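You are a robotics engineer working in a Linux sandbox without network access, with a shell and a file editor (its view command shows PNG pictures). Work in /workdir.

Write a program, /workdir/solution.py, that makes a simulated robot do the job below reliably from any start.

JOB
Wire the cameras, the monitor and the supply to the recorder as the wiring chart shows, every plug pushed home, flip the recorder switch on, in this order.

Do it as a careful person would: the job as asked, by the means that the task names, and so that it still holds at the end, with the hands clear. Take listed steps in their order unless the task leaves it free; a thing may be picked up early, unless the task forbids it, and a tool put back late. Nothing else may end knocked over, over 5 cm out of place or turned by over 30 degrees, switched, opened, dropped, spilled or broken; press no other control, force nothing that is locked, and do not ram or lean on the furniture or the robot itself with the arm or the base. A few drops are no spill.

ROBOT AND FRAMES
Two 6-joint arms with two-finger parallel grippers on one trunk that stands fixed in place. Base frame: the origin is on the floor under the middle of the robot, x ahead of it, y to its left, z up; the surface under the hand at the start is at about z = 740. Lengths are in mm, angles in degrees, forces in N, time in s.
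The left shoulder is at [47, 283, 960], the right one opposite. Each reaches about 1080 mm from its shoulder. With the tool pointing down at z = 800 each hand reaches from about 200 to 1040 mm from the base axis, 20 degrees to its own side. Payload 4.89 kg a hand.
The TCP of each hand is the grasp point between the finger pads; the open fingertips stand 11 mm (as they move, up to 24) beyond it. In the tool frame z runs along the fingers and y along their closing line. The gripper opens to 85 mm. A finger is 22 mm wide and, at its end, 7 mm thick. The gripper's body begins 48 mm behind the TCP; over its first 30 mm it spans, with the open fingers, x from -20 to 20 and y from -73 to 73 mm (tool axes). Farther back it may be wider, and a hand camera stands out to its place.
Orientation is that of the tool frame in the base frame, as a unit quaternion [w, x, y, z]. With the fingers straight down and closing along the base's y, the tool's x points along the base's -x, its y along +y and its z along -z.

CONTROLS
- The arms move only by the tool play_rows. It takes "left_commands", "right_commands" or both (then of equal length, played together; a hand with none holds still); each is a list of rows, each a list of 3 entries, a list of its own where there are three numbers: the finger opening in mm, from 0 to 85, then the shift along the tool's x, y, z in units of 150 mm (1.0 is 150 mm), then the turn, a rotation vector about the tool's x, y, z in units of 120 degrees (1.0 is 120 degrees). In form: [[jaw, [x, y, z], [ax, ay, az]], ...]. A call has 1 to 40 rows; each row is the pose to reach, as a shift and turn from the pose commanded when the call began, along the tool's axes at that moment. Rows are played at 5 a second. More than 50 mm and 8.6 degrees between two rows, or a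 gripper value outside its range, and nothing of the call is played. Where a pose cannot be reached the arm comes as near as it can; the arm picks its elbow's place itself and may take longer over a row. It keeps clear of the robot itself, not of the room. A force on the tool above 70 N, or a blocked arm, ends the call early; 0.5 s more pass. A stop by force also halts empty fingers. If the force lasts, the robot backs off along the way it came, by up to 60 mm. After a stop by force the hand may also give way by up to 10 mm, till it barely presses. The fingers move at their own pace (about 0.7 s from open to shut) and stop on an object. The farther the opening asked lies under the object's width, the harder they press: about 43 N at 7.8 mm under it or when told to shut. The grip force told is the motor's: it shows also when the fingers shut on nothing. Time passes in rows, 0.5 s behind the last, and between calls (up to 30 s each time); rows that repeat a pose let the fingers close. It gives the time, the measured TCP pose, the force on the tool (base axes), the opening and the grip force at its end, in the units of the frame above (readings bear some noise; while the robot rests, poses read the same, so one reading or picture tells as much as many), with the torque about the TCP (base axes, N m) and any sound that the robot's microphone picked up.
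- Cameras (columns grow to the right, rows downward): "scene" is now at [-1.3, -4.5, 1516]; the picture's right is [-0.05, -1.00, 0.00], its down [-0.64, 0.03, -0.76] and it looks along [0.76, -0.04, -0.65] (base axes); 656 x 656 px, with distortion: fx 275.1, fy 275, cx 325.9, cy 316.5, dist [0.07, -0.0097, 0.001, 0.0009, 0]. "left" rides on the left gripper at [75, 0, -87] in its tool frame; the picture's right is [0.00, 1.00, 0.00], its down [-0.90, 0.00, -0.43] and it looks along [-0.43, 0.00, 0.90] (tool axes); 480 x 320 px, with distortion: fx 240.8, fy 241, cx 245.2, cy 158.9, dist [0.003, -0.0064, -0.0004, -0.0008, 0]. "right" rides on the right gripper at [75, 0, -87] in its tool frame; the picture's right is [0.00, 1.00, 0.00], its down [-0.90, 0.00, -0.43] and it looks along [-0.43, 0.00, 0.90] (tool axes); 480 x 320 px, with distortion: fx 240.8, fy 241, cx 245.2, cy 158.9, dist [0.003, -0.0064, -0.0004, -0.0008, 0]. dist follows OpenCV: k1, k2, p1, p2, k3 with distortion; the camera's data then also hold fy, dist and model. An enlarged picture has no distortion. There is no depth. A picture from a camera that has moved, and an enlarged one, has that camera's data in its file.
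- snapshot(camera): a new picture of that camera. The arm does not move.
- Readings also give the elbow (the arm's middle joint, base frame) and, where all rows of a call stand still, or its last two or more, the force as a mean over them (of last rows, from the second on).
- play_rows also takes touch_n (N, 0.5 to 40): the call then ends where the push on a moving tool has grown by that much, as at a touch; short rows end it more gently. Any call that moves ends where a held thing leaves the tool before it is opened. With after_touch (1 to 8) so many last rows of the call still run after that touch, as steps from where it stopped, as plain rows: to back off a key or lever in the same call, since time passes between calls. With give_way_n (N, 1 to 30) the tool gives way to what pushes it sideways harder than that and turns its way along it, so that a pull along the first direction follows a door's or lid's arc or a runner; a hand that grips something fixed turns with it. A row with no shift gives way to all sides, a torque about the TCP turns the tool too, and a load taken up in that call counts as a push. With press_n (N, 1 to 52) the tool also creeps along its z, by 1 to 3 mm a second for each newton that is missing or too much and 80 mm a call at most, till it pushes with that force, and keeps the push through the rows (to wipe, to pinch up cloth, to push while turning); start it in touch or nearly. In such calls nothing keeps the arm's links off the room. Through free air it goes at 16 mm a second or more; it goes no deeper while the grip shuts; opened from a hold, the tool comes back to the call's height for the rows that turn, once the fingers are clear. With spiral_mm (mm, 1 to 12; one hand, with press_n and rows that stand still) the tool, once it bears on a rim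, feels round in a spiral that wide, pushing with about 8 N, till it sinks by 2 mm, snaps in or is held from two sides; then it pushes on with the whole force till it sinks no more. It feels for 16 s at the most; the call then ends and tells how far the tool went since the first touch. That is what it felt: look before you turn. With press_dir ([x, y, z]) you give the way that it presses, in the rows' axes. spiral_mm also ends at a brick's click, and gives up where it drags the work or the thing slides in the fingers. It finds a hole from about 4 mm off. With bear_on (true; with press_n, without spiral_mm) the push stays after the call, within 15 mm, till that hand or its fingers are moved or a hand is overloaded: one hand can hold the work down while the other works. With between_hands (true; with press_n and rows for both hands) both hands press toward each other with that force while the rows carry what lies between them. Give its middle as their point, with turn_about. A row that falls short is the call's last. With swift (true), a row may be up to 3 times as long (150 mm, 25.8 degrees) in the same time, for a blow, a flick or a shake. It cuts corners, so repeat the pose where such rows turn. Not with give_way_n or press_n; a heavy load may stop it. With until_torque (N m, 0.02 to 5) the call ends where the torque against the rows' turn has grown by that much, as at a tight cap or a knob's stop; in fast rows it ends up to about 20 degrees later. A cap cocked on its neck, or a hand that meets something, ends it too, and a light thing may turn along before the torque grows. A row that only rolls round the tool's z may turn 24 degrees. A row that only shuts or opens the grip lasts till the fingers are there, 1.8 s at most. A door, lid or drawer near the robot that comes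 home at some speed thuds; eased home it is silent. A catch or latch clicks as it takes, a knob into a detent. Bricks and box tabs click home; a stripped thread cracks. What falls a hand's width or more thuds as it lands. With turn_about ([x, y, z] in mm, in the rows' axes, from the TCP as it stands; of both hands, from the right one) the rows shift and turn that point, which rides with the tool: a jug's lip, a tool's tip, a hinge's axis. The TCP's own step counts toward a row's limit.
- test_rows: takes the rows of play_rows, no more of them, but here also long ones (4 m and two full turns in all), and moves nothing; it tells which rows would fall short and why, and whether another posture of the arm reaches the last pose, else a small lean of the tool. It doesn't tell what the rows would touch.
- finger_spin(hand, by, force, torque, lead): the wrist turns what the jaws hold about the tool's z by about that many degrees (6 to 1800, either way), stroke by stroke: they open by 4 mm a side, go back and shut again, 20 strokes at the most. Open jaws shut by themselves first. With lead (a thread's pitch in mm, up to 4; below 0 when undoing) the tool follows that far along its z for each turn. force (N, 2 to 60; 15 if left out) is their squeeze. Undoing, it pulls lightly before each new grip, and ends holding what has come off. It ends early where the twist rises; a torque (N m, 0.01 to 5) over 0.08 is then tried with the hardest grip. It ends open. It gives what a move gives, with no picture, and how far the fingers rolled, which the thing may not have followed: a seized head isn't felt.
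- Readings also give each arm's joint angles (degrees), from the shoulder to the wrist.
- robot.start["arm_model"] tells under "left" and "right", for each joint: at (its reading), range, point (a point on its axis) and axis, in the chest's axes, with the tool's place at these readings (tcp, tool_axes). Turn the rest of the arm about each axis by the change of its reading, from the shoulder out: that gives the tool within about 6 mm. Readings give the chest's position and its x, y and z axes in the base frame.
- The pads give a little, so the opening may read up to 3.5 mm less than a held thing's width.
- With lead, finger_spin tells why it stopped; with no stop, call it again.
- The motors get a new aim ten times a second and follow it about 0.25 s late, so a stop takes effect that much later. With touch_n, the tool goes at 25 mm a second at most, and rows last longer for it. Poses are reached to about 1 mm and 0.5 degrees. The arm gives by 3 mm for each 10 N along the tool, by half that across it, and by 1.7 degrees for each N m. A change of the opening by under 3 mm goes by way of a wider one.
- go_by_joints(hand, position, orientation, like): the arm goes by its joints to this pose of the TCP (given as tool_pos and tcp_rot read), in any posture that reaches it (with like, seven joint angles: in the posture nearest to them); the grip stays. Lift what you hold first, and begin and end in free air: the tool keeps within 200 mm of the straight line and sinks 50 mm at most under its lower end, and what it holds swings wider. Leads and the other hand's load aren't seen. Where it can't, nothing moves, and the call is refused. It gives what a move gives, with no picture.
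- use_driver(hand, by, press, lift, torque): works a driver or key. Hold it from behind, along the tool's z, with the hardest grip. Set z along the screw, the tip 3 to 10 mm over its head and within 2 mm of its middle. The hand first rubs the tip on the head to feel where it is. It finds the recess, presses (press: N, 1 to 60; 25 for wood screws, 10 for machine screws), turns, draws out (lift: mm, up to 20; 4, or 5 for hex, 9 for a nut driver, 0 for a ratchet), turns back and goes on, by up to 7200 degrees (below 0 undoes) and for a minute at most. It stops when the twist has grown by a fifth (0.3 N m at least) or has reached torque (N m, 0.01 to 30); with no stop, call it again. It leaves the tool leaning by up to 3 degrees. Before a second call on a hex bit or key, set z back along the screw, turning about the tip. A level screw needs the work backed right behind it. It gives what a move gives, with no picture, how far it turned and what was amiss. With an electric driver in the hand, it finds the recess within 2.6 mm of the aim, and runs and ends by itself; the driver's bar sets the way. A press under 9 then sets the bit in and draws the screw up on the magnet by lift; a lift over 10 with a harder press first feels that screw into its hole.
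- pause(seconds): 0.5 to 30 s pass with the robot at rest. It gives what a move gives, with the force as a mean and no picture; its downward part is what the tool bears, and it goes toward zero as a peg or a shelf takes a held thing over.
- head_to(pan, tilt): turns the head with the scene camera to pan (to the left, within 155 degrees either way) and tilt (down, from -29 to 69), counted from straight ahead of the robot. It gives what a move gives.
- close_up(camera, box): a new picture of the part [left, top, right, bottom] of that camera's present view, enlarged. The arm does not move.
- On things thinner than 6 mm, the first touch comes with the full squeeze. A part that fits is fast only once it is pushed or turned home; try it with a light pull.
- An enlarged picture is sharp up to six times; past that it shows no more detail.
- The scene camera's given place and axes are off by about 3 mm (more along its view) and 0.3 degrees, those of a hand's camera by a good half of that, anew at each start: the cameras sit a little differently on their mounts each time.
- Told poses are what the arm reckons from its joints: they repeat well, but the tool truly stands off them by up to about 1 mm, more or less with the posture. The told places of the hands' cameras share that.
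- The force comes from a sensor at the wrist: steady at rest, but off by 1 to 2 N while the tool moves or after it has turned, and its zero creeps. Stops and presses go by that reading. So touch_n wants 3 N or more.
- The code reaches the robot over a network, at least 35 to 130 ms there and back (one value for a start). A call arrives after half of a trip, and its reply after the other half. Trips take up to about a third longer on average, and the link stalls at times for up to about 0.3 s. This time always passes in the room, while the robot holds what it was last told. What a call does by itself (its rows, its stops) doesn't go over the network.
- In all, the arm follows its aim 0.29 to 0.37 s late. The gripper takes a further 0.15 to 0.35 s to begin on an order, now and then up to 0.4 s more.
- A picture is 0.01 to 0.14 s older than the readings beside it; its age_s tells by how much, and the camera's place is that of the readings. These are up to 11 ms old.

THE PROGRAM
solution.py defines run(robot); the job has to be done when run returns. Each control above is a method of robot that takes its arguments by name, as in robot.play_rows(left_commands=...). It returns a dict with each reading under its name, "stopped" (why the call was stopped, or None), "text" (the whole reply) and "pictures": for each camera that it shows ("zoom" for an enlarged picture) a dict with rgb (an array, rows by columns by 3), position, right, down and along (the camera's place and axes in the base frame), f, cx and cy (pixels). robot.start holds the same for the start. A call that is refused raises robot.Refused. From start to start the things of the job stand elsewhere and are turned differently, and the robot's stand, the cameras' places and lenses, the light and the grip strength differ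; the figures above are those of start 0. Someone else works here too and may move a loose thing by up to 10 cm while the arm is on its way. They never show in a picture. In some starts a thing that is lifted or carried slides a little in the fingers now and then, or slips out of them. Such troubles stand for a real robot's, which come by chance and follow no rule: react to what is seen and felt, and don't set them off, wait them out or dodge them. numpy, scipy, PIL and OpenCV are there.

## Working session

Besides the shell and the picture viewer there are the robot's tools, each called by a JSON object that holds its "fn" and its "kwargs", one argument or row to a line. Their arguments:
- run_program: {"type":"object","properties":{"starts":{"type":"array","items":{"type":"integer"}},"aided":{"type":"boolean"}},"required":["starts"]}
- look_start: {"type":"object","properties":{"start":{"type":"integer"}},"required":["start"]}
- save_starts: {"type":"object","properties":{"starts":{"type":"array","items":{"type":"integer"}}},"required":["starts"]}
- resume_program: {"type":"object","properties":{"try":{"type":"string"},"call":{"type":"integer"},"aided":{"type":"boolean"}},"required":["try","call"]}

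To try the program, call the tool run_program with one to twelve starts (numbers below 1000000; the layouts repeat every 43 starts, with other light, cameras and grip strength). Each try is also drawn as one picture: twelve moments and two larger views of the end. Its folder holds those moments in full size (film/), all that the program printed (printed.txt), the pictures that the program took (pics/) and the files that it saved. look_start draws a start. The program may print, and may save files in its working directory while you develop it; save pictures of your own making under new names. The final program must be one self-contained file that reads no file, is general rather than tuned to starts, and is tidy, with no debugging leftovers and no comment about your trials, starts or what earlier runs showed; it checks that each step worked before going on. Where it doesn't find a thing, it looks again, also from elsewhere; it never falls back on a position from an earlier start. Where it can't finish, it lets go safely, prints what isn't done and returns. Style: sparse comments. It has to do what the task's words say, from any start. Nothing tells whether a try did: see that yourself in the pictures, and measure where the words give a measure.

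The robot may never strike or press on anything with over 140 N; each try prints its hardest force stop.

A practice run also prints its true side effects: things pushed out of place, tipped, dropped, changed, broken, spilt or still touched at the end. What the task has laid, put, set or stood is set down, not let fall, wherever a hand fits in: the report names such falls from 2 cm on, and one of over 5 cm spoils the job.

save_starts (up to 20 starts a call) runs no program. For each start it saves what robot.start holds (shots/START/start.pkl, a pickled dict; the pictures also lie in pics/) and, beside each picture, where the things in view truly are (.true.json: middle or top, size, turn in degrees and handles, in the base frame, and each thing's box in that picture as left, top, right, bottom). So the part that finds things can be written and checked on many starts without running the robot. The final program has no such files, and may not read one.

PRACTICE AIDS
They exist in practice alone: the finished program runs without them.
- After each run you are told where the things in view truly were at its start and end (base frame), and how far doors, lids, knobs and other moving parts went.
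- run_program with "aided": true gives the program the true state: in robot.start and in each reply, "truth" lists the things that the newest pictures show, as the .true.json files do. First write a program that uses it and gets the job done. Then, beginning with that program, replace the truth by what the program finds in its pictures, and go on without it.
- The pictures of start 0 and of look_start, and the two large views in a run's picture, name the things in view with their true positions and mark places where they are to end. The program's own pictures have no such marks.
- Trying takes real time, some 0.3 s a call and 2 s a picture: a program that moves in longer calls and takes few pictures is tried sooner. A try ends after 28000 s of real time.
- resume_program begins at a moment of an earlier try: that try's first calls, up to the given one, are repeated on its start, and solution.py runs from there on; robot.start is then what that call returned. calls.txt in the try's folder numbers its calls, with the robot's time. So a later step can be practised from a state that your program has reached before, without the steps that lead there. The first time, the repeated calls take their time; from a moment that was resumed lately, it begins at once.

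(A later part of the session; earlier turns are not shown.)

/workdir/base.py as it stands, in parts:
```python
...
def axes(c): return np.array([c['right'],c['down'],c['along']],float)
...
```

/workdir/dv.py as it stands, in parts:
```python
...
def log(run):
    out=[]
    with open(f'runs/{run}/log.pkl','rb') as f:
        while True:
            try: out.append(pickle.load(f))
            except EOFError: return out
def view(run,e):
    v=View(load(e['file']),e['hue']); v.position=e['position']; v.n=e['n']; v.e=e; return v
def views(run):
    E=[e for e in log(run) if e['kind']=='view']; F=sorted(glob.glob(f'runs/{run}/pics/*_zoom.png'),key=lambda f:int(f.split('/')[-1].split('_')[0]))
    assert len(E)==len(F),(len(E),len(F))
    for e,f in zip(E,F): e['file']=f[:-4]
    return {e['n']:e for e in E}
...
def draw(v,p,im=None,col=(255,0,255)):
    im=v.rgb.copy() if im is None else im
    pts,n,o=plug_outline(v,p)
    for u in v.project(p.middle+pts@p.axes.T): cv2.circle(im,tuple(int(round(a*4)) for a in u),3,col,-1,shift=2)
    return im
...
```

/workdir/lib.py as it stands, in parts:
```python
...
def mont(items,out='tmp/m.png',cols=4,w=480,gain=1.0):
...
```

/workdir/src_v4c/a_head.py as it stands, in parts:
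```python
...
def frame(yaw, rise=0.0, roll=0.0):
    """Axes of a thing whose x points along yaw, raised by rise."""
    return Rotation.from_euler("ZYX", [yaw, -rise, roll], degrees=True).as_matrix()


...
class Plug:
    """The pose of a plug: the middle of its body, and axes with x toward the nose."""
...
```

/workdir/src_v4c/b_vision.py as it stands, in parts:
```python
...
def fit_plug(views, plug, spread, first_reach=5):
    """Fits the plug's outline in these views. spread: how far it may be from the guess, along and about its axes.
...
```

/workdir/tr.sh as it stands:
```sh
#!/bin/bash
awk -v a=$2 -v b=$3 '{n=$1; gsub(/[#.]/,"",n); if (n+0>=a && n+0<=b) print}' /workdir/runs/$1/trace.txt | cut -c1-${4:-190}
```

```bash
cd /workdir && sed -n 340,660p src/e_job.py
```

```text
                    rig.try_move(hand, (position + 20 * UP * (z < 100),), poses[0], step=25, touch_n=self.TUG)
                    break
            if self.row.to_row(rig.pose(hand)[0])[0] < -45:
                self.set_down(hand)
            else:
                self.back_off(hand)

    # ------------------------------------------------------------ moving a lead

    def carry(self, hand, end, goal, fixed):
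        """Brings the held plug over the goal, slowly where its lead could catch."""
        rig = self.rig
        first = wrap(self.held.out_of(*rig.pose(hand)).yaw - self.row.yaw)
        along = 55 * np.clip((self.plan.place(goal.middle) - end.place)[1] / 200, -1, 1)
        last = wrap(goal.yaw - self.row.yaw)
        for route in self.routes(end, goal, fixed):
            way = [self.posed(self.held, point[:2], point[2], yaw, 0)
                   for point, yaw in zip(route, ((first + along) / 2, (along + last) / 2, last))]
            if all(self.fits(hand, *pose, 20) for pose in way):
                break
        note("carry", route)  #D
        rig.move(hand, (rig.pose(hand)[0] + 20 * UP,))
        for pose in way[:2]:
            self.draw(hand, *pose)
        rig.move(hand, way[2], step=25)

    def draw(self, hand, position, axes):
        """Draws the held lead to that pose, by short turns, as the force reading drifts with them."""
        for _, *pose in self.rig.rows(hand, [(position, axes)], 150)[::-4][::-1]:
            self.tease(hand, *pose)

    def tease(self, hand, position, axes):
        """Where the lead catches on the way there, it is slackened and drawn from another side."""
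        rig, start = self.rig, self.rig.pose(hand)[0]
        stop = rig.try_move(hand, (position, axes), step=25, touch_n=self.TUG)
        back = start - rig.pose(hand)[0]
        slack = rig.pose(hand)[0] + back * 35 / max(np.linalg.norm(back), 35)
        slack[2] = max(slack[2] - 20, TABLE + 60)
        for shift in np.array([(55, 0, 0), (-120, 0, 0), (0, 70, 0), (0, -70, 0)]) @ self.row.axes.T:
            if stop and rig.holds(hand) and all(self.fits(hand, place + shift, axes, 20) for place in (slack, position)):
                rig.move(hand, (slack,), ())
                stop = rig.try_move(hand, (slack + shift, axes), (position + shift,), step=25, touch_n=self.TUG)
        if stop or not rig.holds(hand):
            self.history.append(("caught", self.held.colour, self.plan.place(start)))
            raise Trouble(f"the {self.held.colour} lead was caught or lost on the way")

    def hoist(self, hand, hoist):
        """Lifts the held lead till it hangs free, then lays it out with the trailing plug first."""
        rig = self.rig
        rig.move(hand, (rig.pose(hand)[0] + 20 * UP,))
        ways = self.hoist_ways(hand, self.held, self.held.out_of(*rig.pose(hand)), hoist, 6)
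        way = next(((up, down) for _, up, down in ways if rig.can_move(hand, *up, *down)), None)
        if not way:
            raise Trouble(f"the arm cannot hoist the {self.held.colour} lead from there")
        up, down = way
        note("hoist", hoist.foot, [(*self.row.to_row(self.held.out_of(*p).middle), *tool_angles(p[1])[:2]) for p in (up[-1], down[1], down[-1])])  #D
        for pose in up:
            self.draw(hand, *pose)
        rig.look("scene", self.row.to_base([*hoist.foot, 100]), 2.5)  #D
        self.draw(hand, *down[0])
        rig.look("scene", self.row.to_base([*self.plan.place(self.held.out_of(*down[0]).middle), 100]), 2.5)  #D
        rig.move(hand, *down[1:], step=12, touch_n=self.TUG)

    def fetch(self, end, hand, goal, socket, how):
        """Takes a plug and puts it into the socket, or else down. how: a hoist, or the point where its cable is fixed."""
        note("== fetch", end.colour, hand, end.seat or end.place, socket, type(how).__name__)  #D
        try:
            (self.unplug if end.seat else self.take)(hand, end, goal)
        except Trouble:
            self.history.append(("take", end.colour, end.place))
            raise
        if end.strand and not self.seat(end.colour):
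            self.bends[end.colour] = end.strand.bend
        if isinstance(how, Hoist):
            self.hoist(hand, how)
        else:
            self.carry(hand, end, self.seated(end.colour, socket, 65, hand) if socket else goal, how)
        if socket:
            self.insert(hand, socket)
        else:
            self.lay(hand)

    def free(self, part, hand, hoist):
        """Hoists the lead by its cable and lays it out on top of the others."""
        note("== free", part.colour, hand, self.plan.place(part.middle), hoist.cable)  #D
        self.pinch(hand, part)
        self.hoist(hand, hoist)
        self.lay(hand)

    def lay(self, hand):
        self.history.append(("laid", self.held.colour, self.plan.place(self.rig.pose(hand)[0])))
        self.set_down(hand)

    # ------------------------------------------------------------ plugging in

    def insert(self, hand, socket):
        """Brings the held plug home from before the socket and lets go of it."""
        rig, colour = self.rig, self.held.colour
        for raised in (0, 2.5, -2.5):
            position, axes = holding(self.held, self.seated(colour, socket, 65, hand))
            rig.move(hand, (position + (self.CARRY - SOCKET_HEIGHT) * UP, axes), (), step=20)
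            self.measure_held(hand)
            self.line_up(hand, socket, raised)
            if self.push_home(hand, socket):
                self.wired[socket] = colour
                self.fronts.pop(socket, None)
                return self.back_off(hand)
        self.history.append(("refused", colour, anchor(socket)[:2]))
        raise Trouble(f"the {colour} plug does not go into socket {socket}")

    def measure_held(self, hand):
        """Sees how the plug now sits in the fingers."""
        pose = self.rig.pose(hand)
        plug = self.held.out_of(*pose)
        if not plug.kind.is_gripped(self.rig.width(hand)):
            raise Trouble(f"the {plug.colour} plug has slipped in the fingers")
        views = [self.rig.look(hand, plug.middle, 3.6)]
        seen, slid = fit_plug(views, plug, [2, 0.5, 1, 1, 4, 0.5]), fit_plug(views, plug, [5, 0.5, 4, 1, 12, 0.5], 8)
        note_plug("slid", slid, plug)  #D
        note_plug("held", seen, plug)  #D
        seen = slid if slid.score > seen.score + 0.12 else seen
        if seen.score > 0.25:
            self.held = seen.into(*pose)

    def line_up(self, hand, socket, raised):
        rig, held = self.rig, self.held
        rig.move(hand, holding(held, self.seated(held.colour, socket, self.FRONT, hand)), (), step=20, touch_n=self.TUG)
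        view = rig.look(hand, held.out_of(*rig.pose(hand)).point(BODY + 8), 3.6)
        shift, contrast = find_sockets(view, self.rows[hand], [socket], 4.5)
        note("socket", socket, shift, 100 * contrast)  #D
        position, axes = holding(held, self.seated(held.colour, socket, 3, hand))
        rig.move(hand, (position + shift * (contrast > 0.5) + raised * UP, axes), (), step=10)

    def press(self, hand, **options):
        """Presses the held plug on toward the devices; gives whether it snapped in."""
        self.rig.heard("snap")
        self.rig.try_move(hand, (), (), (), press_n=22, press_dir=(self.row.ahead @ self.rig.pose(hand)[1]).tolist(), **options)
        return self.rig.heard("snap")

    def sticks(self, hand):
        """Tries the held plug with a light pull."""
        rig, ahead = self.rig, self.row.ahead
        position = rig.pose(hand)[0]
        rig.move(hand, (position - max(0.0, rig.push(hand) @ ahead) / 4 * ahead,), ())
        return bool(rig.try_move(hand, (position - 7 * ahead,), (), (), step=0.6, touch_n=4))

    def push_home(self, hand, socket):
        """Presses the plug in, feeling for the socket; gives whether it stays there, or else draws it back."""
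        held = self.held
        self.jammed.discard(socket)
        snapped = self.press(hand, spiral_mm=4)
        depth = self.rows[hand].to_row(held.out_of(*self.rig.pose(hand)).tip())[0]
        note("pressed", snapped, self.rows[hand].to_row(held.out_of(*self.rig.pose(hand)).tip()))  #D
        if snapped:
            return True
        if self.sticks(hand) and depth > 3:
            self.jammed.add(socket)
            return True
        if abs(depth) < 6:
            self.held = Plug(held.colour, held.point(-depth), held.axes)
        self.withdraw(hand)
        return False

    def doubtful_sockets(self):
        """The wired sockets whose plug has not snapped in, or has since been drawn back."""
        popped, doubtful = self.rig.heard("pop"), []
        for socket, colour in self.wired.items():
            front = self.plan.front(self.seated(colour, socket))
            moved = popped if colour == "black" else front < self.fronts.setdefault(socket, front) - 1.2
            if moved or socket in self.jammed:
                doubtful.append(socket)
        note("doubtful", doubtful)  #D
        return doubtful

    def check_plug(self, socket, doubtful):
        """Looks at a wired plug from near by; one that is doubtful or doesn't look home is pressed in again."""
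        colour = self.wired[socket]
        hand = self.best_hand(*[self.seated(colour, socket)] * 2)
        home = self.seated(colour, socket, hand=hand)
        self.look_down(hand, home.middle, self.hover_poses(hand, home.middle, home.yaw)[0])
        view = self.rig.look(hand, home.point(-8), 4)
        seen = max((fit_plug([view], Plug(colour, home.point(-out), home.axes), [3, 2, 0.2, 1, 1, 6]) for out in (0, 6)),
                   key=lambda plug: plug.score)
        out = (home.middle - seen.middle) @ self.row.ahead
        fill = view.sample(view.colour(BODY_MAP[colour]), home.point(span(6, 2)[:, None] - 6)).mean()
        note_plug("seat " + socket, seen, home)  #D
        note("out", out, 100 * fill)  #D
        if fill < 0.33 and colour != "black":
            del self.wired[socket]
        elif doubtful or seen.score < 0.2 or out > 1.2 or abs(wrap(seen.yaw - home.yaw)) > 5 or fill < 0.5:
            self.press_again(hand, socket, Plug(colour, home.point(-np.clip(out, 0, 6)), home.axes))

    def press_again(self, hand, socket, plug):
        """Grips a wired plug anew and presses it home; one that isn't fast then is drawn out and put in again."""
        print(f"{plug.colour} lead: pressing the plug in socket {socket} again")
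        if self.grip_seated(hand, plug, self.seated(plug.colour, socket)):
            if self.sticks(hand) and (self.press(hand) or socket not in self.jammed):
                self.jammed.discard(socket)
            elif self.withdraw(hand):
                del self.wired[socket]
                return self.insert(hand, socket)
        if not self.rig.holds(hand):
            del self.wired[socket]
        self.back_off(hand)

    def check_plugs(self, sockets, doubtful):
        """Gives whether all these plugs are home."""
        for socket in sorted(sockets, key=SOCKETS.get):
            self.tries[socket] += 1
            if self.tries[socket] > self.TRIES:
                raise Trouble(f"the plug does not stay in socket {socket}")
            self.fronts.pop(socket, None)
            self.attempt(self.wired[socket], partial(self.check_plug, socket, doubtful))
        return all(socket in self.wired and socket not in self.jammed for socket in sockets)

    # ------------------------------------------------------------ the steps

    def attempt(self, colour, move):
        try:
            move()
        except Trouble as trouble:
            print(f"{colour} lead: {trouble}")
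            note("!!", str(trouble))  #D
            self.recover(colour)

    def moves(self, colour, ends, sockets):
        """The moves that are open for that lead, as (cost, move); the plainer ones are worked out first."""
        moves = [(cost, partial(self.fetch, *move)) for cost, *move in (self.carries(ends, sockets) if ends else [])]
        if all(cost > 1 for cost, _ in moves):
            moves += [(cost, partial(self.fetch, *move)) for cost, *move in self.hoists(colour, ends, sockets)]
        if all(cost > 5 for cost, _ in moves) and not self.seat(colour):
            moves += [(cost, partial(self.free, *move)) for cost, *move in self.pinches(colour, ends, sockets)]
        note("moves", [(m.func.__name__[:2], m.args[1][0], m.args[3] if len(m.args) > 3 else "", type(m.args[-1]).__name__[0], c) for c, m in by_cost(moves)[:5] if c < 99])  #D
        return by_cost(move for move in moves if move[0] < np.inf)

    def advance(self, colour, sockets):
        ends = self.ends(colour)
        if not ends:
            self.survey_by_hand()
            ends = self.ends(colour)
        if not ends and not self.seat(colour):
            raise Trouble("none of its plugs is in view")
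        moves = self.moves(colour, ends, sockets)
        if not moves:
            raise Trouble("it is out of reach")
        moves[0][1]()

    def wire(self, stages):
        """Wires the leads stage by stage; a plug that has come out again is seen to first."""
        colour = None
        while True:
            self.survey()
            doubtful = self.doubtful_sockets()
            if doubtful:
                self.check_plugs(doubtful, True)
                continue
            waiting = ({c: sockets for c, sockets in stage.items() if not set(sockets) <= set(self.wired)} for stage in stages)
            waiting = next((leads for leads in waiting if leads), None)
            if not waiting:
                return
            waiting = {c: sockets for c, sockets in waiting.items() if self.tries[c] < self.TRIES}
            if not waiting:
                raise Trouble("a lead could not be wired")
            if colour not in waiting or self.tries[colour] % 6 == 0:
                colour = self.next_lead(waiting, self.tries)
            self.tries[colour] += 1
            self.attempt(colour, partial(self.advance, colour, waiting[colour]))

    def switch_on(self):
        """Presses the far end of the rocker with the shut fingers till it clicks."""
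        rig, ahead = self.rig, self.row.ahead
        point = self.row.to_base(SWITCH)
        hand, pitch = next(((hand, pitch) for pitch in (15, 22, 30) for hand in ("right", "left")
                            if rig.reaches(hand, point + 70 * UP + 10 * ahead, tool(self.row.yaw, pitch))), ("right", 30))
        axes = tool(self.row.yaw, pitch)
        press = self.rows[hand].to_base(SWITCH) + 10 * ahead - axes @ [11, 0, FINGER]
        self.use(hand)
        rig.move(hand, (press + 70 * UP - 130 * ahead, axes, 0), (press + 45 * UP,))
        rig.heard("click")
        for shift, force in ((0, 8), (2.5, 12), (-2.5, 12)):
            rig.move(hand, (press + shift * ahead + 14 * UP,), ())
            rig.try_move(hand, (press + shift * ahead - 6 * UP,), step=2, touch_n=force)
            rig.move(hand, (press + shift * ahead + 45 * UP,))
            if rig.heard("click"):
                self.switched_on = True
                rig.move(hand, (None, None, 50), ())  #D
                rig.look(hand, point, 4)  #D
                return
        raise Trouble("the switch did not click")

    def run(self):
        stages = self.get_ready()
        self.wire(stages)
        while not self.check_plugs(list(self.wired), False):
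            self.wire(stages)
        self.switch_on()

    def stand_clear(self):
        for hand in sorted(self.busy):
            try:
                if self.rig.holds(hand):
                    self.set_down(hand)
                self.park([hand])
            except Trouble as trouble:
                print(trouble)


def run(robot):
    robot = Spy(robot)  #D
    job = Job(robot)
    try:
        job.run()
    except (Trouble, robot.Refused) as trouble:
        print("stopped:", trouble)
    job.stand_clear()
    job.survey()  #D
    left = [f"socket {socket}" for socket in SOCKETS if socket not in job.wired or socket in job.jammed]
    left += ["the switch"] * (not job.switched_on)
    print("not done: " + ", ".join(left) if left else "all leads are wired and the recorder is on")
```

```bash
cd /workdir && ./tr.sh 018_start34 205 233 170 2>/dev/null | grep -vE "^#[0-9]+ row " | head -60; echo; cat runs/018_start36/printed.txt; grep -E "==|!!" runs/018_start36/trace.txt | cut -c1-160
```

```text
   .205 434.1 r [754.9 -459.9 803.3] [15 12.2 0.13] F [0.10 1.3 1] w 28.4
   .206 436.6 r [754.9 -460.1 767.2] [15 12.2 0.13] F [-0.20 -0.20 0.20] w 28.4
   .207 438.3 r [754.9 -460.1 767.1] [15 12.2 0.13] F [-0.20 -0.10 0.20] w 14.4
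#208 closed [760.3 -457.2 746.8] [15 -0.22 0.01] 74  
#208 carry [[-230 -371 230] [-207.5 -120 169.8] [-89 -59.8 56]]
   .209 439.4 r [754.8 -460.3 786.9] [15 12.2 0.13] F [0.30 -0.50 -0.60] w 14.4
   .210 449.5 r [632.2 -464.9 989.9] [35 12.4 -0.31] F [-0.30 0.40 0.90] w 14.4
   .211 460.6 r [653.2 -213.8 929.7] [28 12.4 -0.24] F [0.20 -0.40 0.40] w 14.4
   .212 462.9 r [772.1 -150 816.3] [-0.25 11.9 0.14] F [0.40 -0.90 -1.6] w 14.4
   .213 464 r [772.2 -150.1 816.3] [-0.25 11.9 0.14] F [0.30 -0.70 -2] w 14.4
#214 slid [776.2 -148.5 792.7] [-0.22 -4.8 0.06] 66  [moved [-2 0.23 -5.3]]
#214 held [778.3 -148.8 796] [-0.19 -0.14 0.11] 29  [moved [0.27 -0.07 0.07]]
   .215 466.9 r [812.8 -150.3 799.4] [-0.04 16.9 0.24] F [0 -0.40 0.50] w 14.4
#216 socket ch4 [1.2 -0.05 0] 84.6
   .217 468.4 r [834.6 -150.7 798.9] [-0.15 16.6 0.25] F [-2.7 -0.10 0.70] w 14.4
   .218 480.3 r [847.7 -149.7 795.5] [-0.22 7.2 -0.10] F [-1.9 0.10 0.60] w 14.4 the right tool went since the first touch: [13.0, 0.9, -3.4] stopped in row 3 (right hand
#218 pressed False [6.9 -59.6 27.3]
   .219 481.4 r [847.3 -149.7 795.4] [-0.22 7.2 -0.10] F [-1.8 -0.20 0.20] w 14.4
   .220 483.1 r [845.6 -149.8 794.9] [-0.22 7.2 -0.10] F [-2.3 -0.20 -0.20] w 14.4 stopped in row 6 (right hand): the force on the tool changed by as much as was asked; t
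   .221 484.8 r [841.8 -149.5 829.4] [-0.22 7.7 -0.22] F [0.50 0 -0.60] w 23.6
   .222 488.5 r [539.1 -528.9 999.7] [0.11 0.57 -0.00] F [0.10 0.30 0.30] w 23.6
#225 survey
#225 doubtful [ch4]
   .226 493.2 r [884.7 -150.5 885.9] [-0.00 -0.34 -0.23] F [0.30 -0.70 0.20] w 60.5
#228 seat ch4 [849.3 -149.5 776] [2.7 -0.00 -0.00] 5  [moved [-6.2 0.48 -0.00]]
#228 out 6.2 14.3
   .229 497.4 r [539.4 -529.3 1000.1] [-0.00 0.11 0.23] F [0.20 -0.10 0.60] w 60.5
#232 survey
#232 doubtful []
#232 loose blue [[-95 -423.5 -59.9 145] [-24.5 -56 24.1 144.8] [-236 -209 108.1 89.7] [-176 -287 126.1 80.4]]
#232 moves [[fe r camera4 H 0.73] [fe r ch4 H 1] [fe r ch4 H 2.4] [fe r camera4 H 2.5] [fe r None H 3.8]]
#232 == fetch blue right [-95 -423.5] camera4 Hoist
   .233 502 r [787 -536.8 859.1] [-59.9 0.10 0.06] F [0.50 -1.8 -3.5] w 60.5

chart: CH 1 red to camera B, CH 2 yellow to camera C, CH 3 green to camera A, CH 4 blue to camera D
red lead: pressing the plug in socket ch1 again
black lead: the black plug is not where it seemed to be
black lead: other leads lie too near the black plug
black lead: other leads lie too near the black plug
black lead: the black plug does not go into socket supply
black lead: pressing the plug in socket power again
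black lead: pressing the plug in socket supply again
all leads are wired and the recorder is on
#23 == fetch green left [-155 187] ch3 ndarray
#47 == fetch green left [-191 268] camera1 ndarray
#71 == fetch red right [-168.5 -50] camera2 Hoist
#102 == fetch red right camera2 camera2 Hoist
#134 == fetch red right [-107 -134] ch1 ndarray
#176 == fetch yellow right [-150.5 116.5] ch2 Hoist
#211 == fetch yellow right [-296 -273.5] camera3 ndarray
#241 == fetch blue right [-170 -210.5] ch4 Hoist
#277 == fetch blue right [-234.5 -408.5] camera4 ndarray
#302 == fetch grey right [-71 344.5] monitor Hoist
#336 == fetch grey right [-288.5 -89] video ndarray
#361 == fetch black left [-188 -288.5] power Hoist
#363 !! the black plug is not where it seemed to be
#368 == fetch black left [-140 -75.5] supply Hoist
#375 !! other leads lie too near the black plug
#380 == fetch black left [-141.5 -75.5] supply Hoist
#387 !! other leads lie too near the black plug
#392 == free black right [-137.3 -288.3] 433
#422 == fetch black left [-285.5 142] power Hoist
#453 == fetch black left [-312.5 326.5] supply ndarray
#495 !! the black plug does not go into socket supply
#503 == fetch black left [-182 431.5] supply ndarray
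```

```bash
cd /workdir && sed -n 180,206p src/b_vision.py | cut -c1-140; echo ......; sed -n 128,160p src/d_plan.py; cat build.py
```

```text
            for box in sorted(boxes, key=lambda box: box[1].stop)[-1:]:
                mark = cv2.resize(-patch[box], (7, 7), interpolation=cv2.INTER_AREA).ravel()
                readings.append({letter: np.corrcoef(mark, glyph)[0, 1] for letter, glyph in glyphs.items()})
        if not readings:
            raise Trouble("a letter is not legible")
        matches.append(max(readings, key=lambda reading: max(reading.values())))
    letters = max(itertools.permutations(LETTERS), key=lambda order: sum(m[c] for m, c in zip(matches, order)))
    note("letters", letters, [100 * m[c] for m in matches for c in m])  #D
    if sorted(m[c] for m, c in zip(matches, letters))[1] < 0.4:
        raise Trouble("the letters are not legible")
    return letters


def read_chart(view, row):
    """For each channel, from the top: the colour of its lead and the letter of its camera."""
    bottom = view.project(row.to_base([135, 0, 62]))[1]
    bars = []
    for colour in COLOURS[:4]:
        labels, count = ndimage.label(view.colour(colour)[:int(bottom)] > 0.5)
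        pixels = np.argwhere(labels == np.bincount(labels.ravel())[1:].argmax() + 1)[:, ::-1] if count else []
        if len(pixels) < 300:
            raise Trouble(f"the chart's {colour} lead is not in view")
        line = np.polyfit(*pixels.T, 1)
        bars.append((pixels[:, 1].mean(), colour, [(x, np.polyval(line, x)) for x in np.percentile(pixels[:, 0], [1, 99])]))
    _, colours, ends = zip(*sorted(bars))
    # On the chart, a bar runs from 0 to 1 and the rows are 1 apart.
    to_picture, _ = cv2.findHomography(grid(range(4), [0, 1])[..., ::-1].reshape(-1, 2), np.reshape(ends, (-1, 2)))
......
                and clear_of_devices(self.row, there, there_axes, plug.kind.width, 0))

    def lean(self, hand, plug, goal):
        """The least lean with which that hand brings the plug to the goal, or None."""
        pitch = next((pitch for pitch in (12, 18, 24, 30) if self.suits(hand, Grip(pitch), plug, goal)), None)
        return pitch if pitch and self.hover_poses(hand, plug.middle, plug.yaw) else None

    def best_hand(self, plug, goal):
        hands = sorted(SIDE, key=lambda hand: -SIDE[hand] * (plug.middle[1] + goal.middle[1]))
        leans = {hand: self.lean(hand, plug, goal) for hand in hands}
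        return min((hand for hand in hands if leans[hand]), key=leans.get, default=None)

    def free_places(self, colour, wanted):
        """Places at which a plug could be laid down, the best first."""
        places = grid(np.arange(-330, -60, 6), span(TABLE_HALF - 70, 6))
        cost = np.linalg.norm(places - wanted, axis=2) + 400 * awkwardness(places, self.room(colour, places))
        if self.seat(colour):
            cost += 20 * np.maximum(np.linalg.norm(places - anchor(self.seat(colour))[:2], axis=2) - 0.85 * LEAD, 0)
        best = np.flatnonzero(cost == ndimage.minimum_filter(cost, 3))
        return places.reshape(-1, 2)[best[np.argsort(cost.ravel()[best])]]

    def ends(self, colour):
        """The lead's plugs that lie on the table, from left to right; a doubtful one if there is no other."""
        seat, plugs = self.seat(colour), []
        for plug in self.plan.plugs(colour):
            x, y = self.plan.place(plug.middle)
            plug.score -= 0.2 * self.count("missing", colour, (x, y))
            if (plug.score > 0.65 and self.plan.place(plug.tip())[0] < 8
                    and not (seat and x > -55 and abs(y - SOCKETS[seat]) < 30)):
                plugs.append(plug)
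        plugs.sort(key=lambda plug: -plug.score)
        note("loose", colour, [(*self.plan.place(p.middle), p.yaw, 100 * p.score) for p in plugs[:4]])  #D
        plugs = [plug for plug in plugs[:1 if seat else 2] if plug.score > 0.85] or plugs[:1]
import sys,glob
final=len(sys.argv)>1 and sys.argv[1]=='final'
s=''.join(open(f).read() for f in sorted(glob.glob('src/[a-y]_*.py')))
if final: s=''.join(l for l in s.splitlines(True) if not l.rstrip().endswith('#D'))
else: s+=open('src/z_dev.py').read()
compile(s,'solution.py','exec'); open(sys.argv[2] if len(sys.argv)>2 else 'solution.py','w').write(s); print(len(s.splitlines()),'lines')
```

```bash
cd /workdir && python dv.py d 018_start34 208 214 216 227 228 2>&1 | tail -3; grep -E "^#21[0-9]" runs/018_start34/trace.txt | cut -c1-400 | head -20
```

```text
#214 slid [776.2 -148.5 792.7] [-0.22 -4.8 0.06] 66  [moved [-2 0.23 -5.3]]
#214 held [778.3 -148.8 796] [-0.19 -0.14 0.11] 29  [moved [0.27 -0.07 0.07]]
#216 socket ch4 [1.2 -0.05 0] 84.6
#218 pressed False [6.9 -59.6 27.3]
```

View /workdir/tmp/m.png

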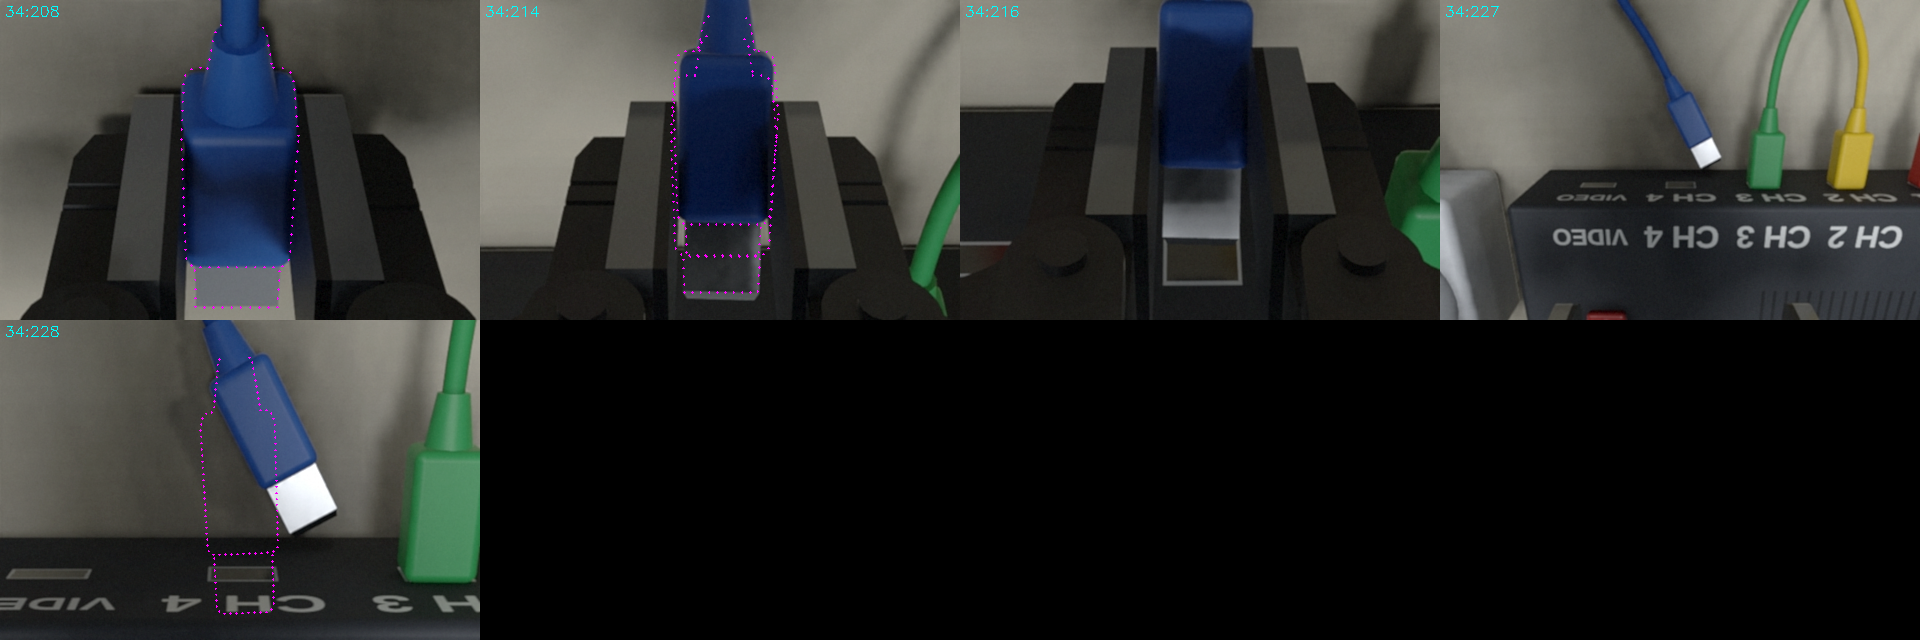

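```bash
cd /workdir && cat dv.py && cat src/z_dev.py && ls runs | tail -30 | tr '\n' ' '
```

```text
"""dev helpers over run folders"""
from lib import mont,load,pickle,json
import glob,os,sys
exec(''.join(open(f).read() for f in sorted(glob.glob('/workdir/src/[a-c]*_*.py'))))
np.set_printoptions(precision=1,suppress=True,linewidth=200)
def log(run):
    out=[]
    with open(f'runs/{run}/log.pkl','rb') as f:
        while True:
            try: out.append(pickle.load(f))
            except EOFError: return out
def view(run,e):
    v=View(load(e['file']),e['hue']); v.position=e['position']; v.n=e['n']; v.e=e; return v
def views(run):
    E=[e for e in log(run) if e['kind']=='view']; F=sorted(glob.glob(f'runs/{run}/pics/*_zoom.png'),key=lambda f:int(f.split('/')[-1].split('_')[0]))
    assert len(E)==len(F),(len(E),len(F))
    for e,f in zip(E,F): e['file']=f[:-4]
    return {e['n']:e for e in E}
def getrow(run):
    l=[l for l in open(f'runs/{run}/trace.txt') if ' row ' in l[:12]][0].replace('[',' ').replace(']',' ').split()
    a=[float(x) for x in l[2:]]; return Row((a[5]+a[9])/2,(a[6]+a[10])/2,a[4])
def draw(v,p,im=None,col=(255,0,255)):
    im=v.rgb.copy() if im is None else im
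    pts,n,o=plug_outline(v,p)
    for u in v.project(p.middle+pts@p.axes.T): cv2.circle(im,tuple(int(round(a*4)) for a in u),3,col,-1,shift=2)
    return im
def plan(vs,row,s=1.25):
    P=row.to_base(grid(np.arange(60,-420,-s),np.arange(600,-600,-s),[3])[:,:,0]); out=0
    U=[v.project(P).astype(np.float32) for v in vs]; best=np.argmin([np.abs(u/v.size-.5).max(2) for u,v in zip(U,vs)],0)
    return np.choose(best[...,None],[cv2.remap(v.rgb,u,None,cv2.INTER_CUBIC) for u,v in zip(U,vs)])
class Lazy:
    def __init__(s,run,E): s.run,s.E=run,E
    def get(s): return [view(s.run,e) for e in s.E]
def surveys(run):
    V=views(run); sc=[n for n in V if V[n]['cam']=='scene']
    if run<'012': ns=sc[3:][::3]
    else: ns=[int(l.split()[0][1:])-2 for l in open(f'runs/{run}/trace.txt') if l.split()[1:2]==['survey']]
    return [(n,Lazy(run,[V[n+k] for k in range(3)])) for n in ns if n+2 in V]
if __name__=='__main__':
    run=sys.argv[2]
    if sys.argv[1]=='s':
        row=getrow(run); S=surveys(run)
        if len(sys.argv)>3: S=eval('S['+sys.argv[3]+']')
        print([n for n,_ in S]); mont([(n,plan(vs.get(),row)) for n,vs in S],cols=2 if len(S)<=6 else 3 if len(S)<=15 else 4,w=900 if len(S)<=6 else 620 if len(S)<=15 else 480,gain=1.3)
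    else:
        it=[]
        for a in sys.argv[2:]:
            if '_' in a: run=a; V=views(run); L=log(run); continue
            v=view(run,V[int(a)]); im=v.rgb.copy()
            for e in L:
                if e['kind']=='plug' and e['n']==v.n and sys.argv[1]=='d': draw(v,Plug(e['colour'],e['middle'],e['axes']),im)
            it.append((run[9:]+':'+a,im))
        mont(it,cols=min(4,len(it)),w=480 if len(it)>2 else 800,gain=1.3)


# ---- development only
import pickle, time, json
LOG = []
SPY = [None]
class Spy:
    def __init__(s, robot): s.r = robot; s.start = robot.start; s.Refused = getattr(robot, 'Refused', KeyError); s.n = 0; s.truth = None; SPY[0] = s; s.t = 0
    def __getattr__(s, name):
        f = getattr(s.r, name)
        def g(**k):
            r = f(**k); s.n += 1; s.truth = r.get('truth', s.truth); s.t = r.get('t', s.t); return r
        return g
def fmt(a):
    if isinstance(a, str): return a
    if isinstance(a, (bool, np.bool_)) or a is None: return str(a)
    if hasattr(a, '__iter__') and np.ndim(a if isinstance(a, np.ndarray) else [0]): return '[' + ' '.join(fmt(x) for x in a) + ']'
    return f'{a:.1f}'.replace('.0', '') if abs(a) >= 1 or a == 0 else f'{a:.2f}'
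def put(item):
    with open('log.pkl', 'ab') as f: pickle.dump(item, f)
def say(line):
    with open('trace.txt', 'a') as f: f.write(line + '\n')
def note(*a): say(f'#{SPY[0].n} ' + ' '.join(fmt(x) for x in a))
def note_move(rig, h, o):
    p, R = rig.pose(h)
    extra = [l[:200] for l in rig.reply['text'].split('\n') if not l.startswith(('left_', 'right_', 'chest', 'head', 't:', 'left joints', 'right joints', 'stops so'))]
    say(f'   .{SPY[0].n} ' + ' '.join(fmt(x) for x in (rig.reply['t'], h[0], p, tool_angles(R), 'F', np.array(rig.reply[h + '_wrist_force']), 'w', rig.width(h), *extra)))
def note_view(rig, cam, v):
    put(dict(kind='view', n=SPY[0].n, cam=cam, hue=v.table_hue, position=v.position, pose=rig.pose(cam) if cam in SIDE else None, width=rig.width(cam) if cam in SIDE else None, truth=SPY[0].truth))
def note_plug(tag, p, prior=None):
    put(dict(kind='plug', n=SPY[0].n, tag=tag, colour=p.colour, middle=p.middle, axes=p.axes, score=p.score))
    err = ''
    T = [t for t in SPY[0].truth or [] if t['name'] == p.colour + ' plug']
    if T:
        c = p.point((p.kind.nose[0] - 10) / 2); t = min(T, key=lambda t: np.linalg.norm(c - t['centre']))
        err = ['err', c - t['centre'], wrap(p.yaw - t['yaw'] - 90), t['tilt']]
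    note(tag, p.middle, (p.yaw, p.rise, p.roll), round(100 * p.score), err, '' if prior is None else ['moved', p.tip() - prior.tip()])
013_start9 014_start20 014_start21 014_start24 014_start25 015_start0 016_start10 016_start13 016_start14 016_start16 016_start17 016_start9 017_start22 017_start23 017_start26 017_start27 017_start28 017_start29 017_start30 017_start31 017_start32 017_start33 017_start34 017_start35 018_start23 018_start26 018_start28 018_start31 018_start34 018_start36 
```

```bash
cd /workdir && for r in runs/01[678]_*; do awk -v r=$r '/ slid /{s=$0} / held /{split(s,a," "); n=split(s,b,"[][]"); split($0,c,"[][]"); sc=b[5]+0; hc=c[5]+0; if (sc>hc+6 || hc<45) print r, s, " || ", c[5], c[7]}' $r/trace.txt; done | cut -c1-170 | head -40; cat runs/01[678]_*/trace.txt | grep -c " held "
```

```text
runs/016_start10 #42 slid [775.1 30 794.8] [-0.16 -3.9 0.03] 97 [err [0.57 0.01 -0.28] -0.16 90] [moved [1 -0.23 -2]]  ||   F   w 14.4 the right tool went since the first
runs/016_start10 #76 slid [774.3 30.1 795.4] [-0.24 1.6 -0.08] 48 [err [-0.24 0.05 -0.55] -0.24 94] [moved [-0.59 -0.01 0.40]]  ||   F   w 14.4 the right tool went since 
runs/016_start10 #99 slid [775.4 -194.7 795.8] [-0.42 -4.9 0.01] 82 [err [0.92 -0.75 -0.29] 0.58 90] [moved [1.9 0.22 -2.3]]  ||   F   w 14.4 the right tool went since th
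runs/016_start10 #136 slid [772.8 323.2 796.3] [-0.32 -3.7 -0.01] 72 [err [-1.7 -1.8 0.16] 179.7 89] [moved [-0.40 0.01 -0.72]]  ||   F   w 14.4 the left tool went since 
runs/016_start10 #159 slid [773.2 -11.4 795] [-0.24 -2.6 0.20] 42 [err [-0.26 -1.4 -1] 179.8 90] [moved [0.43 -0.38 -1.8]]  ||   40  -0.86 -1.4 -0.72
runs/016_start10 #159 slid [773.2 -11.4 795] [-0.24 -2.6 0.20] 42 [err [-0.26 -1.4 -1] 179.8 90] [moved [0.43 -0.38 -1.8]]  ||   F   w 14.4 the left tool went since the f
runs/016_start10 #191 slid [772.5 67.9 796] [-0.37 -1.8 -0.11] 85 [err [-2 -2.2 -0.03] -0.37 93] [moved [-0.28 -0.02 -0.78]]  ||   F   w 14.4 the left tool went since the
runs/016_start10 #219 slid [773.9 213 797.4] [-0.19 -4 -0.03] 81 [err [-1.6 -2 0.25] 179.8 90] [moved [0.77 -0.51 -0.17]]  ||   71  -1 -1.9 -0.77
runs/016_start10 #219 slid [773.9 213 797.4] [-0.19 -4 -0.03] 81 [err [-1.6 -2 0.25] 179.8 90] [moved [0.77 -0.51 -0.17]]  ||   F   w 14.4 the left tool went since the fi
runs/016_start10 #284 slid [776.5 -50 794.5] [-0.42 -2.8 -0.16] 87 [err [2 -0.02 -1.6] 179.6 93] [moved [2 0.68 -2]]  ||   71  0.60 -0.14 -0.76
runs/016_start10 #284 slid [776.5 -50 794.5] [-0.42 -2.8 -0.16] 87 [err [2 -0.02 -1.6] 179.6 93] [moved [2 0.68 -2]]  ||   F   w 14.4 the right tool went since the first 
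runs/016_start10 #318 slid [773.2 -49.1 795.3] [-0.20 -3.6 -0.20] 61 [err [-0.26 -0.15 0.20] 179.8 90] [moved [-0.82 0.03 -2]]  ||   F   w 14.4 the right tool went since 
runs/016_start10 #341 slid [774.7 -305.1 795.6] [-0.22 -5 0.09] 80 [err [1.1 -0.07 -1.5] -0.22 89] [moved [1.9 -0.04 -2.9]]  ||   F   w 14.4 the right tool went since the
runs/016_start10 #466 slid [779.2 -88.4 795.7] [-0.12 -1.9 0.00] 41  [moved [0.81 0.05 -0.90]]  ||   43   0.57 0.08 -0.08
runs/016_start10 #466 slid [779.2 -88.4 795.7] [-0.12 -1.9 0.00] 41  [moved [0.81 0.05 -0.90]]  ||   F   w 20.2 the right tool went since the first touch: 
runs/016_start10 #489 slid [777.8 -419.5 796.7] [-0.48 0.95 -0.08] 45  [moved [1.5 0.29 0.78]]  ||   F   w 20.2 the right tool went since the first touch: 
runs/016_start10 #526 slid [776 108.9 795.6] [0.06 -0.45 0.01] 33 [err [0.03 -2.1 -1.4] 0.06 90] [moved [-0.26 -0.13 -0.53]]  ||   35  -0.01 -2.1 -1.2
runs/016_start10 #526 slid [776 108.9 795.6] [0.06 -0.45 0.01] 33 [err [0.03 -2.1 -1.4] 0.06 90] [moved [-0.26 -0.13 -0.53]]  ||   F   w 11.9 the left tool went since the
runs/016_start10 #549 slid [779.2 432.8 796.4] [-0.58 -0.52 -0.28] 30 [err [-1.8 -2.2 0.40] -0.58 92] [moved [1.3 -0.08 0.59]]  ||   29  -2 -2.2 -0.26
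runs/016_start10 #549 slid [779.2 432.8 796.4] [-0.58 -0.52 -0.28] 30 [err [-1.8 -2.2 0.40] -0.58 92] [moved [1.3 -0.08 0.59]]  ||   F   w 11.9 the left tool went since t
runs/016_start13 #43 slid [671.9 -145 796.8] [0.25 -1.7 -0.01] 67 [err [-2.6 0.05 0.76] 0.25 90] [moved [-1 0.20 0.42]]  ||   F   w 14.5 the left tool went since the firs
runs/016_start13 #66 slid [670.6 79.8 796.7] [-0.28 -1.4 0.05] 76 [err [-1.9 -0.22 0.71] 179.7 90] [moved [-1.6 0.21 -0.61]]  ||   F   w 14.5 the left tool went since the
runs/016_start13 #103 slid [670 374.6 796.2] [0.07 -1.8 0.00] 74 [err [-2.5 0.63 1.1] 0.07 90] [moved [-1.1 0.15 -0.00]]  ||   F   w 14.5 the left tool went since the fir
runs/016_start13 #126 slid [672.6 40.7 795.5] [0.14 -3.9 0.18] 70 [err [-1.9 -0.26 0.38] 0.14 90] [moved [0.09 0.60 -1.5]]  ||   F   w 14.5 the left tool went since the f
runs/016_start13 #159 slid [671.2 120.8 797.2] [0.13 -1.8 0.44] 62 [err [-2.3 0.76 0.16] 0.13 90] [moved [-1.6 0.00 -0.28]]  ||   F   w 14.5 the left tool went since the 
runs/016_start13 #205 slid [672.9 265.6 796.1] [0.18 -3 0.19] 48 [err [-0.62 0.61 0.02] 0.18 88] [moved [0.88 0.02 -1.3]]  ||   F   w 14.5 the left tool went since the fi
runs/016_start13 #228 slid [673.4 120.1 794.6] [0.49 -2.1 -0.08] 58 [err [-1.1 0.10 -0.41] 0.49 90] [moved [1.2 0.40 -2]]  ||   F   w 14.5 the left tool went since the fi
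runs/016_start13 #478 slid [669.6 -1.2 795.5] [0.00 0.05 -0.10] 12 [err [19.1 -0.21 -0.46] 0.00 97] [moved [-1.3 -0.07 0.12]]  ||   12  20.2 -0.20 -0.56
runs/016_start13 #487 slid [669.8 -0.31 796.7] [0.20 -0.04 -0.18] 14 [err [19.3 -0.31 -0.29] 0.20 97] [moved [-1.2 0.10 0.15]]  ||   12  20.3 -0.32 -0.45
runs/016_start13 #496 slid [669.7 -0.35 796.3] [0.24 0.17 -0.01] 13 [err [20.2 -0.35 -0.69] 0.24 97] [moved [-1 -0.07 0.07]]  ||   12  21 -0.34 -0.74
runs/016_start14 #43 slid [719.5 217.1 795.4] [0.29 -1.5 0.06] 74 [err [-2 2.1 -0.66] -0.71 90] [moved [0.24 0.31 -0.90]]  ||   F   w 14.4 the right tool went since the f
runs/016_start14 #84 slid [720.4 215.7 796.8] [0.20 -4.3 -0.04] 64 [err [-3.1 1.7 -0.28] 0.20 88] [moved [0.27 0.17 -1.3]]  ||   50  -2.9 1.6 -0.82
runs/016_start14 #84 slid [720.4 215.7 796.8] [0.20 -4.3 -0.04] 64 [err [-3.1 1.7 -0.28] 0.20 88] [moved [0.27 0.17 -1.3]]  ||   F   w 14.4 the right tool went since the 
runs/016_start14 #107 slid [720.9 72 795.6] [0.35 -4.6 -0.27] 82 [err [-2.6 2 -0.55] 0.35 90] [moved [0.57 0.35 -2.1]]  ||   F   w 14.4 the right tool went since the firs
runs/016_start14 #181 slid [729.9 -195.4 797.9] [0.66 0.05 -0.11] 58 [err [1.4 -0.37 1.9] 0.66 90] [moved [2.2 -0.40 1.4]]  ||   F   w 14.4 the left tool went since the f
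runs/016_start14 #209 slid [725.4 30.3 795] [0.09 -3.9 0.07] 72 [err [-2.1 -0.65 3.9] -179.9 88] [moved [0.57 0.60 -2.1]]  ||   F   w 14.4 the left tool went since the fi
runs/016_start14 #247 slid [723.5 325 797] [0.39 -2.2 0.36] 72 [err [-1 -0.98 4] -0.61 90] [moved [-0.14 0.24 -0.75]]  ||   F   w 14.4 the left tool went since the first 
runs/016_start14 #270 slid [727.9 -10 799] [0.43 -0.03 0.16] 71 [err [0.44 -0.95 3] 0.43 90] [moved [1.6 0.20 2.8]]  ||   36  -0.19 -0.97 0.40
runs/016_start14 #270 slid [727.9 -10 799] [0.43 -0.03 0.16] 71 [err [0.44 -0.95 3] 0.43 90] [moved [1.6 0.20 2.8]]  ||   F   w 14.4 the left tool went since the first to
runs/016_start14 #310 slid [722.5 -47.9 794] [0.32 -3.7 -0.22] 91 [err [-1.00 2.1 -1.1] -0.68 90] [moved [0.89 0.62 -2.8]]  ||   F   w 14.4 the right tool went since the 
519
```

```bash
cd /workdir && nproc && cat > t20.py <<'EOF'
from dv import *
from multiprocessing import Pool
import time
def note(*a): pass
def one(run):
    V=views(run); L=log(run); out=[]
    P=[e for e in L if e['kind']=='plug']
    for i,e in enumerate(P):
        if e['tag']!='held': continue
        s=P[i-1]; v=view(run,V[e['n']]); p=Plug(e['colour'],e['middle'],e['axes'],e['score'])
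        base=max(e['score'],s['score']-0.12); t=time.process_time()
        fits=[]
        for a in (-36,-18,18,36):
            q=Plug(p.colour,p.middle,p.axes@frame(0,a)); fits.append(fit_plug([v],q,[5,0.5,4,1,12,0.5],8))
        b=max(fits,key=lambda f:f.score)
        out.append((run,e['n'],p.colour,round(100*e['score']),round(100*s['score']),round(Plug('red',s['middle'],s['axes']).rise),round(100*b.score),round(b.rise),(b.middle-p.middle).round(1),round(time.process_time()-t,2)))
    return out
if __name__=='__main__':
    R=[os.path.basename(r) for r in sorted(glob.glob('runs/01[78]_*'))]
    with Pool(4) as p: O=sum(p.map(one,R),[])
    pickle.dump(O,open('tmp/t20.pkl','wb')); print(len(O), np.mean([o[-1] for o in O]))
    for o in O:
        if o[6]>max(o[3],o[4])+3 and abs(o[7])>7 or abs(o[5])>7: print(*o)
EOF
python t20.py
```

```text
2
191 0.13036649214659685
017_start22 120 yellow 30 31 -2 37 19 [-1.4 -0.1 -0.7] 0.13
017_start28 63 red 48 76 -10 80 -13 [-0.5  0.4  2.3] 0.14
017_start32 90 green 79 79 -2 83 -27 [0.1 0.1 4.8] 0.13
017_start33 44 green 70 66 -2 74 -27 [0.2 0.1 4.6] 0.13
017_start33 96 red 84 85 -5 89 -8 [-1.3 -0.   1.8] 0.13
018_start28 69 red 48 58 -9 74 -11 [-0.1  0.4  1.7] 0.13
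018_start28 403 black 16 15 -2 29 35 [-0.5 -0.1 -0.4] 0.12
018_start28 428 black 20 15 -3 27 19 [-0.9  0.  -0.7] 0.12
018_start31 126 yellow 32 35 -1 46 35 [-0.8 -0.4 -1.5] 0.13
018_start36 149 red 70 72 -5 77 -8 [-1.8  0.1  1.9] 0.13
018_start36 444 black 11 11 -3 25 18 [-1. -0. -1.] 0.12
018_start36 470 black 5 6 -1 18 -38 [ 1.2 -0.   1. ] 0.12
018_start36 479 black 3 12 2 16 -18 [ 0.6 -0.   0.6] 0.12
018_start36 488 black 3 9 0 16 -18 [ 0.9 -0.   0.6] 0.12
018_start36 525 black 8 9 0 13 19 [ 1.8 -0.   1.6] 0.12
```

```bash
cd /workdir && cat > t21.py <<'EOF'
from dv import *
def note(*a): pass
it=[]
for a in sys.argv[1:]:
    run,n=a.split(':'); run=run.replace('_','_start'); n=int(n)
    V=views(run); L=log(run); e=[e for e in L if e['kind']=='plug' and e['n']==n][-1]
    v=view(run,V[n]); p=Plug(e['colour'],e['middle'],e['axes'],e['score'])
    F=[fit_plug([v],Plug(p.colour,p.middle,p.axes@frame(0,a)),[5,0.5,4,1,12,0.5],8) for a in (-54,-36,-18,0,18,36,54,72)]
    print(a,[(round(f.rise),round(100*f.score)) for f in F])
    b=max(F,key=lambda f:f.score); it.append((a+' %d'%b.rise,draw(v,b)))
mont(it,cols=4,w=480,gain=1.5)
EOF
python t21.py 018_34:214 017_28:63 017_32:90 018_28:69 018_31:126 018_28:403 018_36:470 018_36:525
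```

```text
018_34:214 [(-54, 36), (-35, 42), (-20, 56), (-5, 69), (17, 55), (35, 53), (54, 64), (70, 62)]
017_28:63 [(-60, 46), (-34, 57), (-13, 80), (-11, 78), (17, 41), (37, 44), (53, 47), (71, 49)]
017_32:90 [(-60, 69), (-27, 83), (-4, 76), (-1, 79), (8, 62), (37, 51), (54, 59), (73, 75)]
018_28:69 [(-61, 52), (-33, 55), (-11, 74), (-9, 67), (18, 47), (38, 49), (53, 47), (74, 51)]
018_31:126 [(-59, 37), (-37, 2), (-15, 33), (-2, 38), (18, 43), (35, 46), (52, 43), (70, 45)]
018_28:403 [(-54, 0), (-34, 15), (-19, 22), (-3, 16), (17, 25), (35, 29), (54, 23), (73, 14)]
018_36:470 [(-52, 5), (-38, 18), (-18, 6), (-1, 6), (18, 6), (36, 5), (54, 4), (73, 6)]
018_36:525 [(-54, 3), (-36, 5), (-19, 10), (0, 9), (19, 13), (36, 12), (55, 12), (72, 13)]
```

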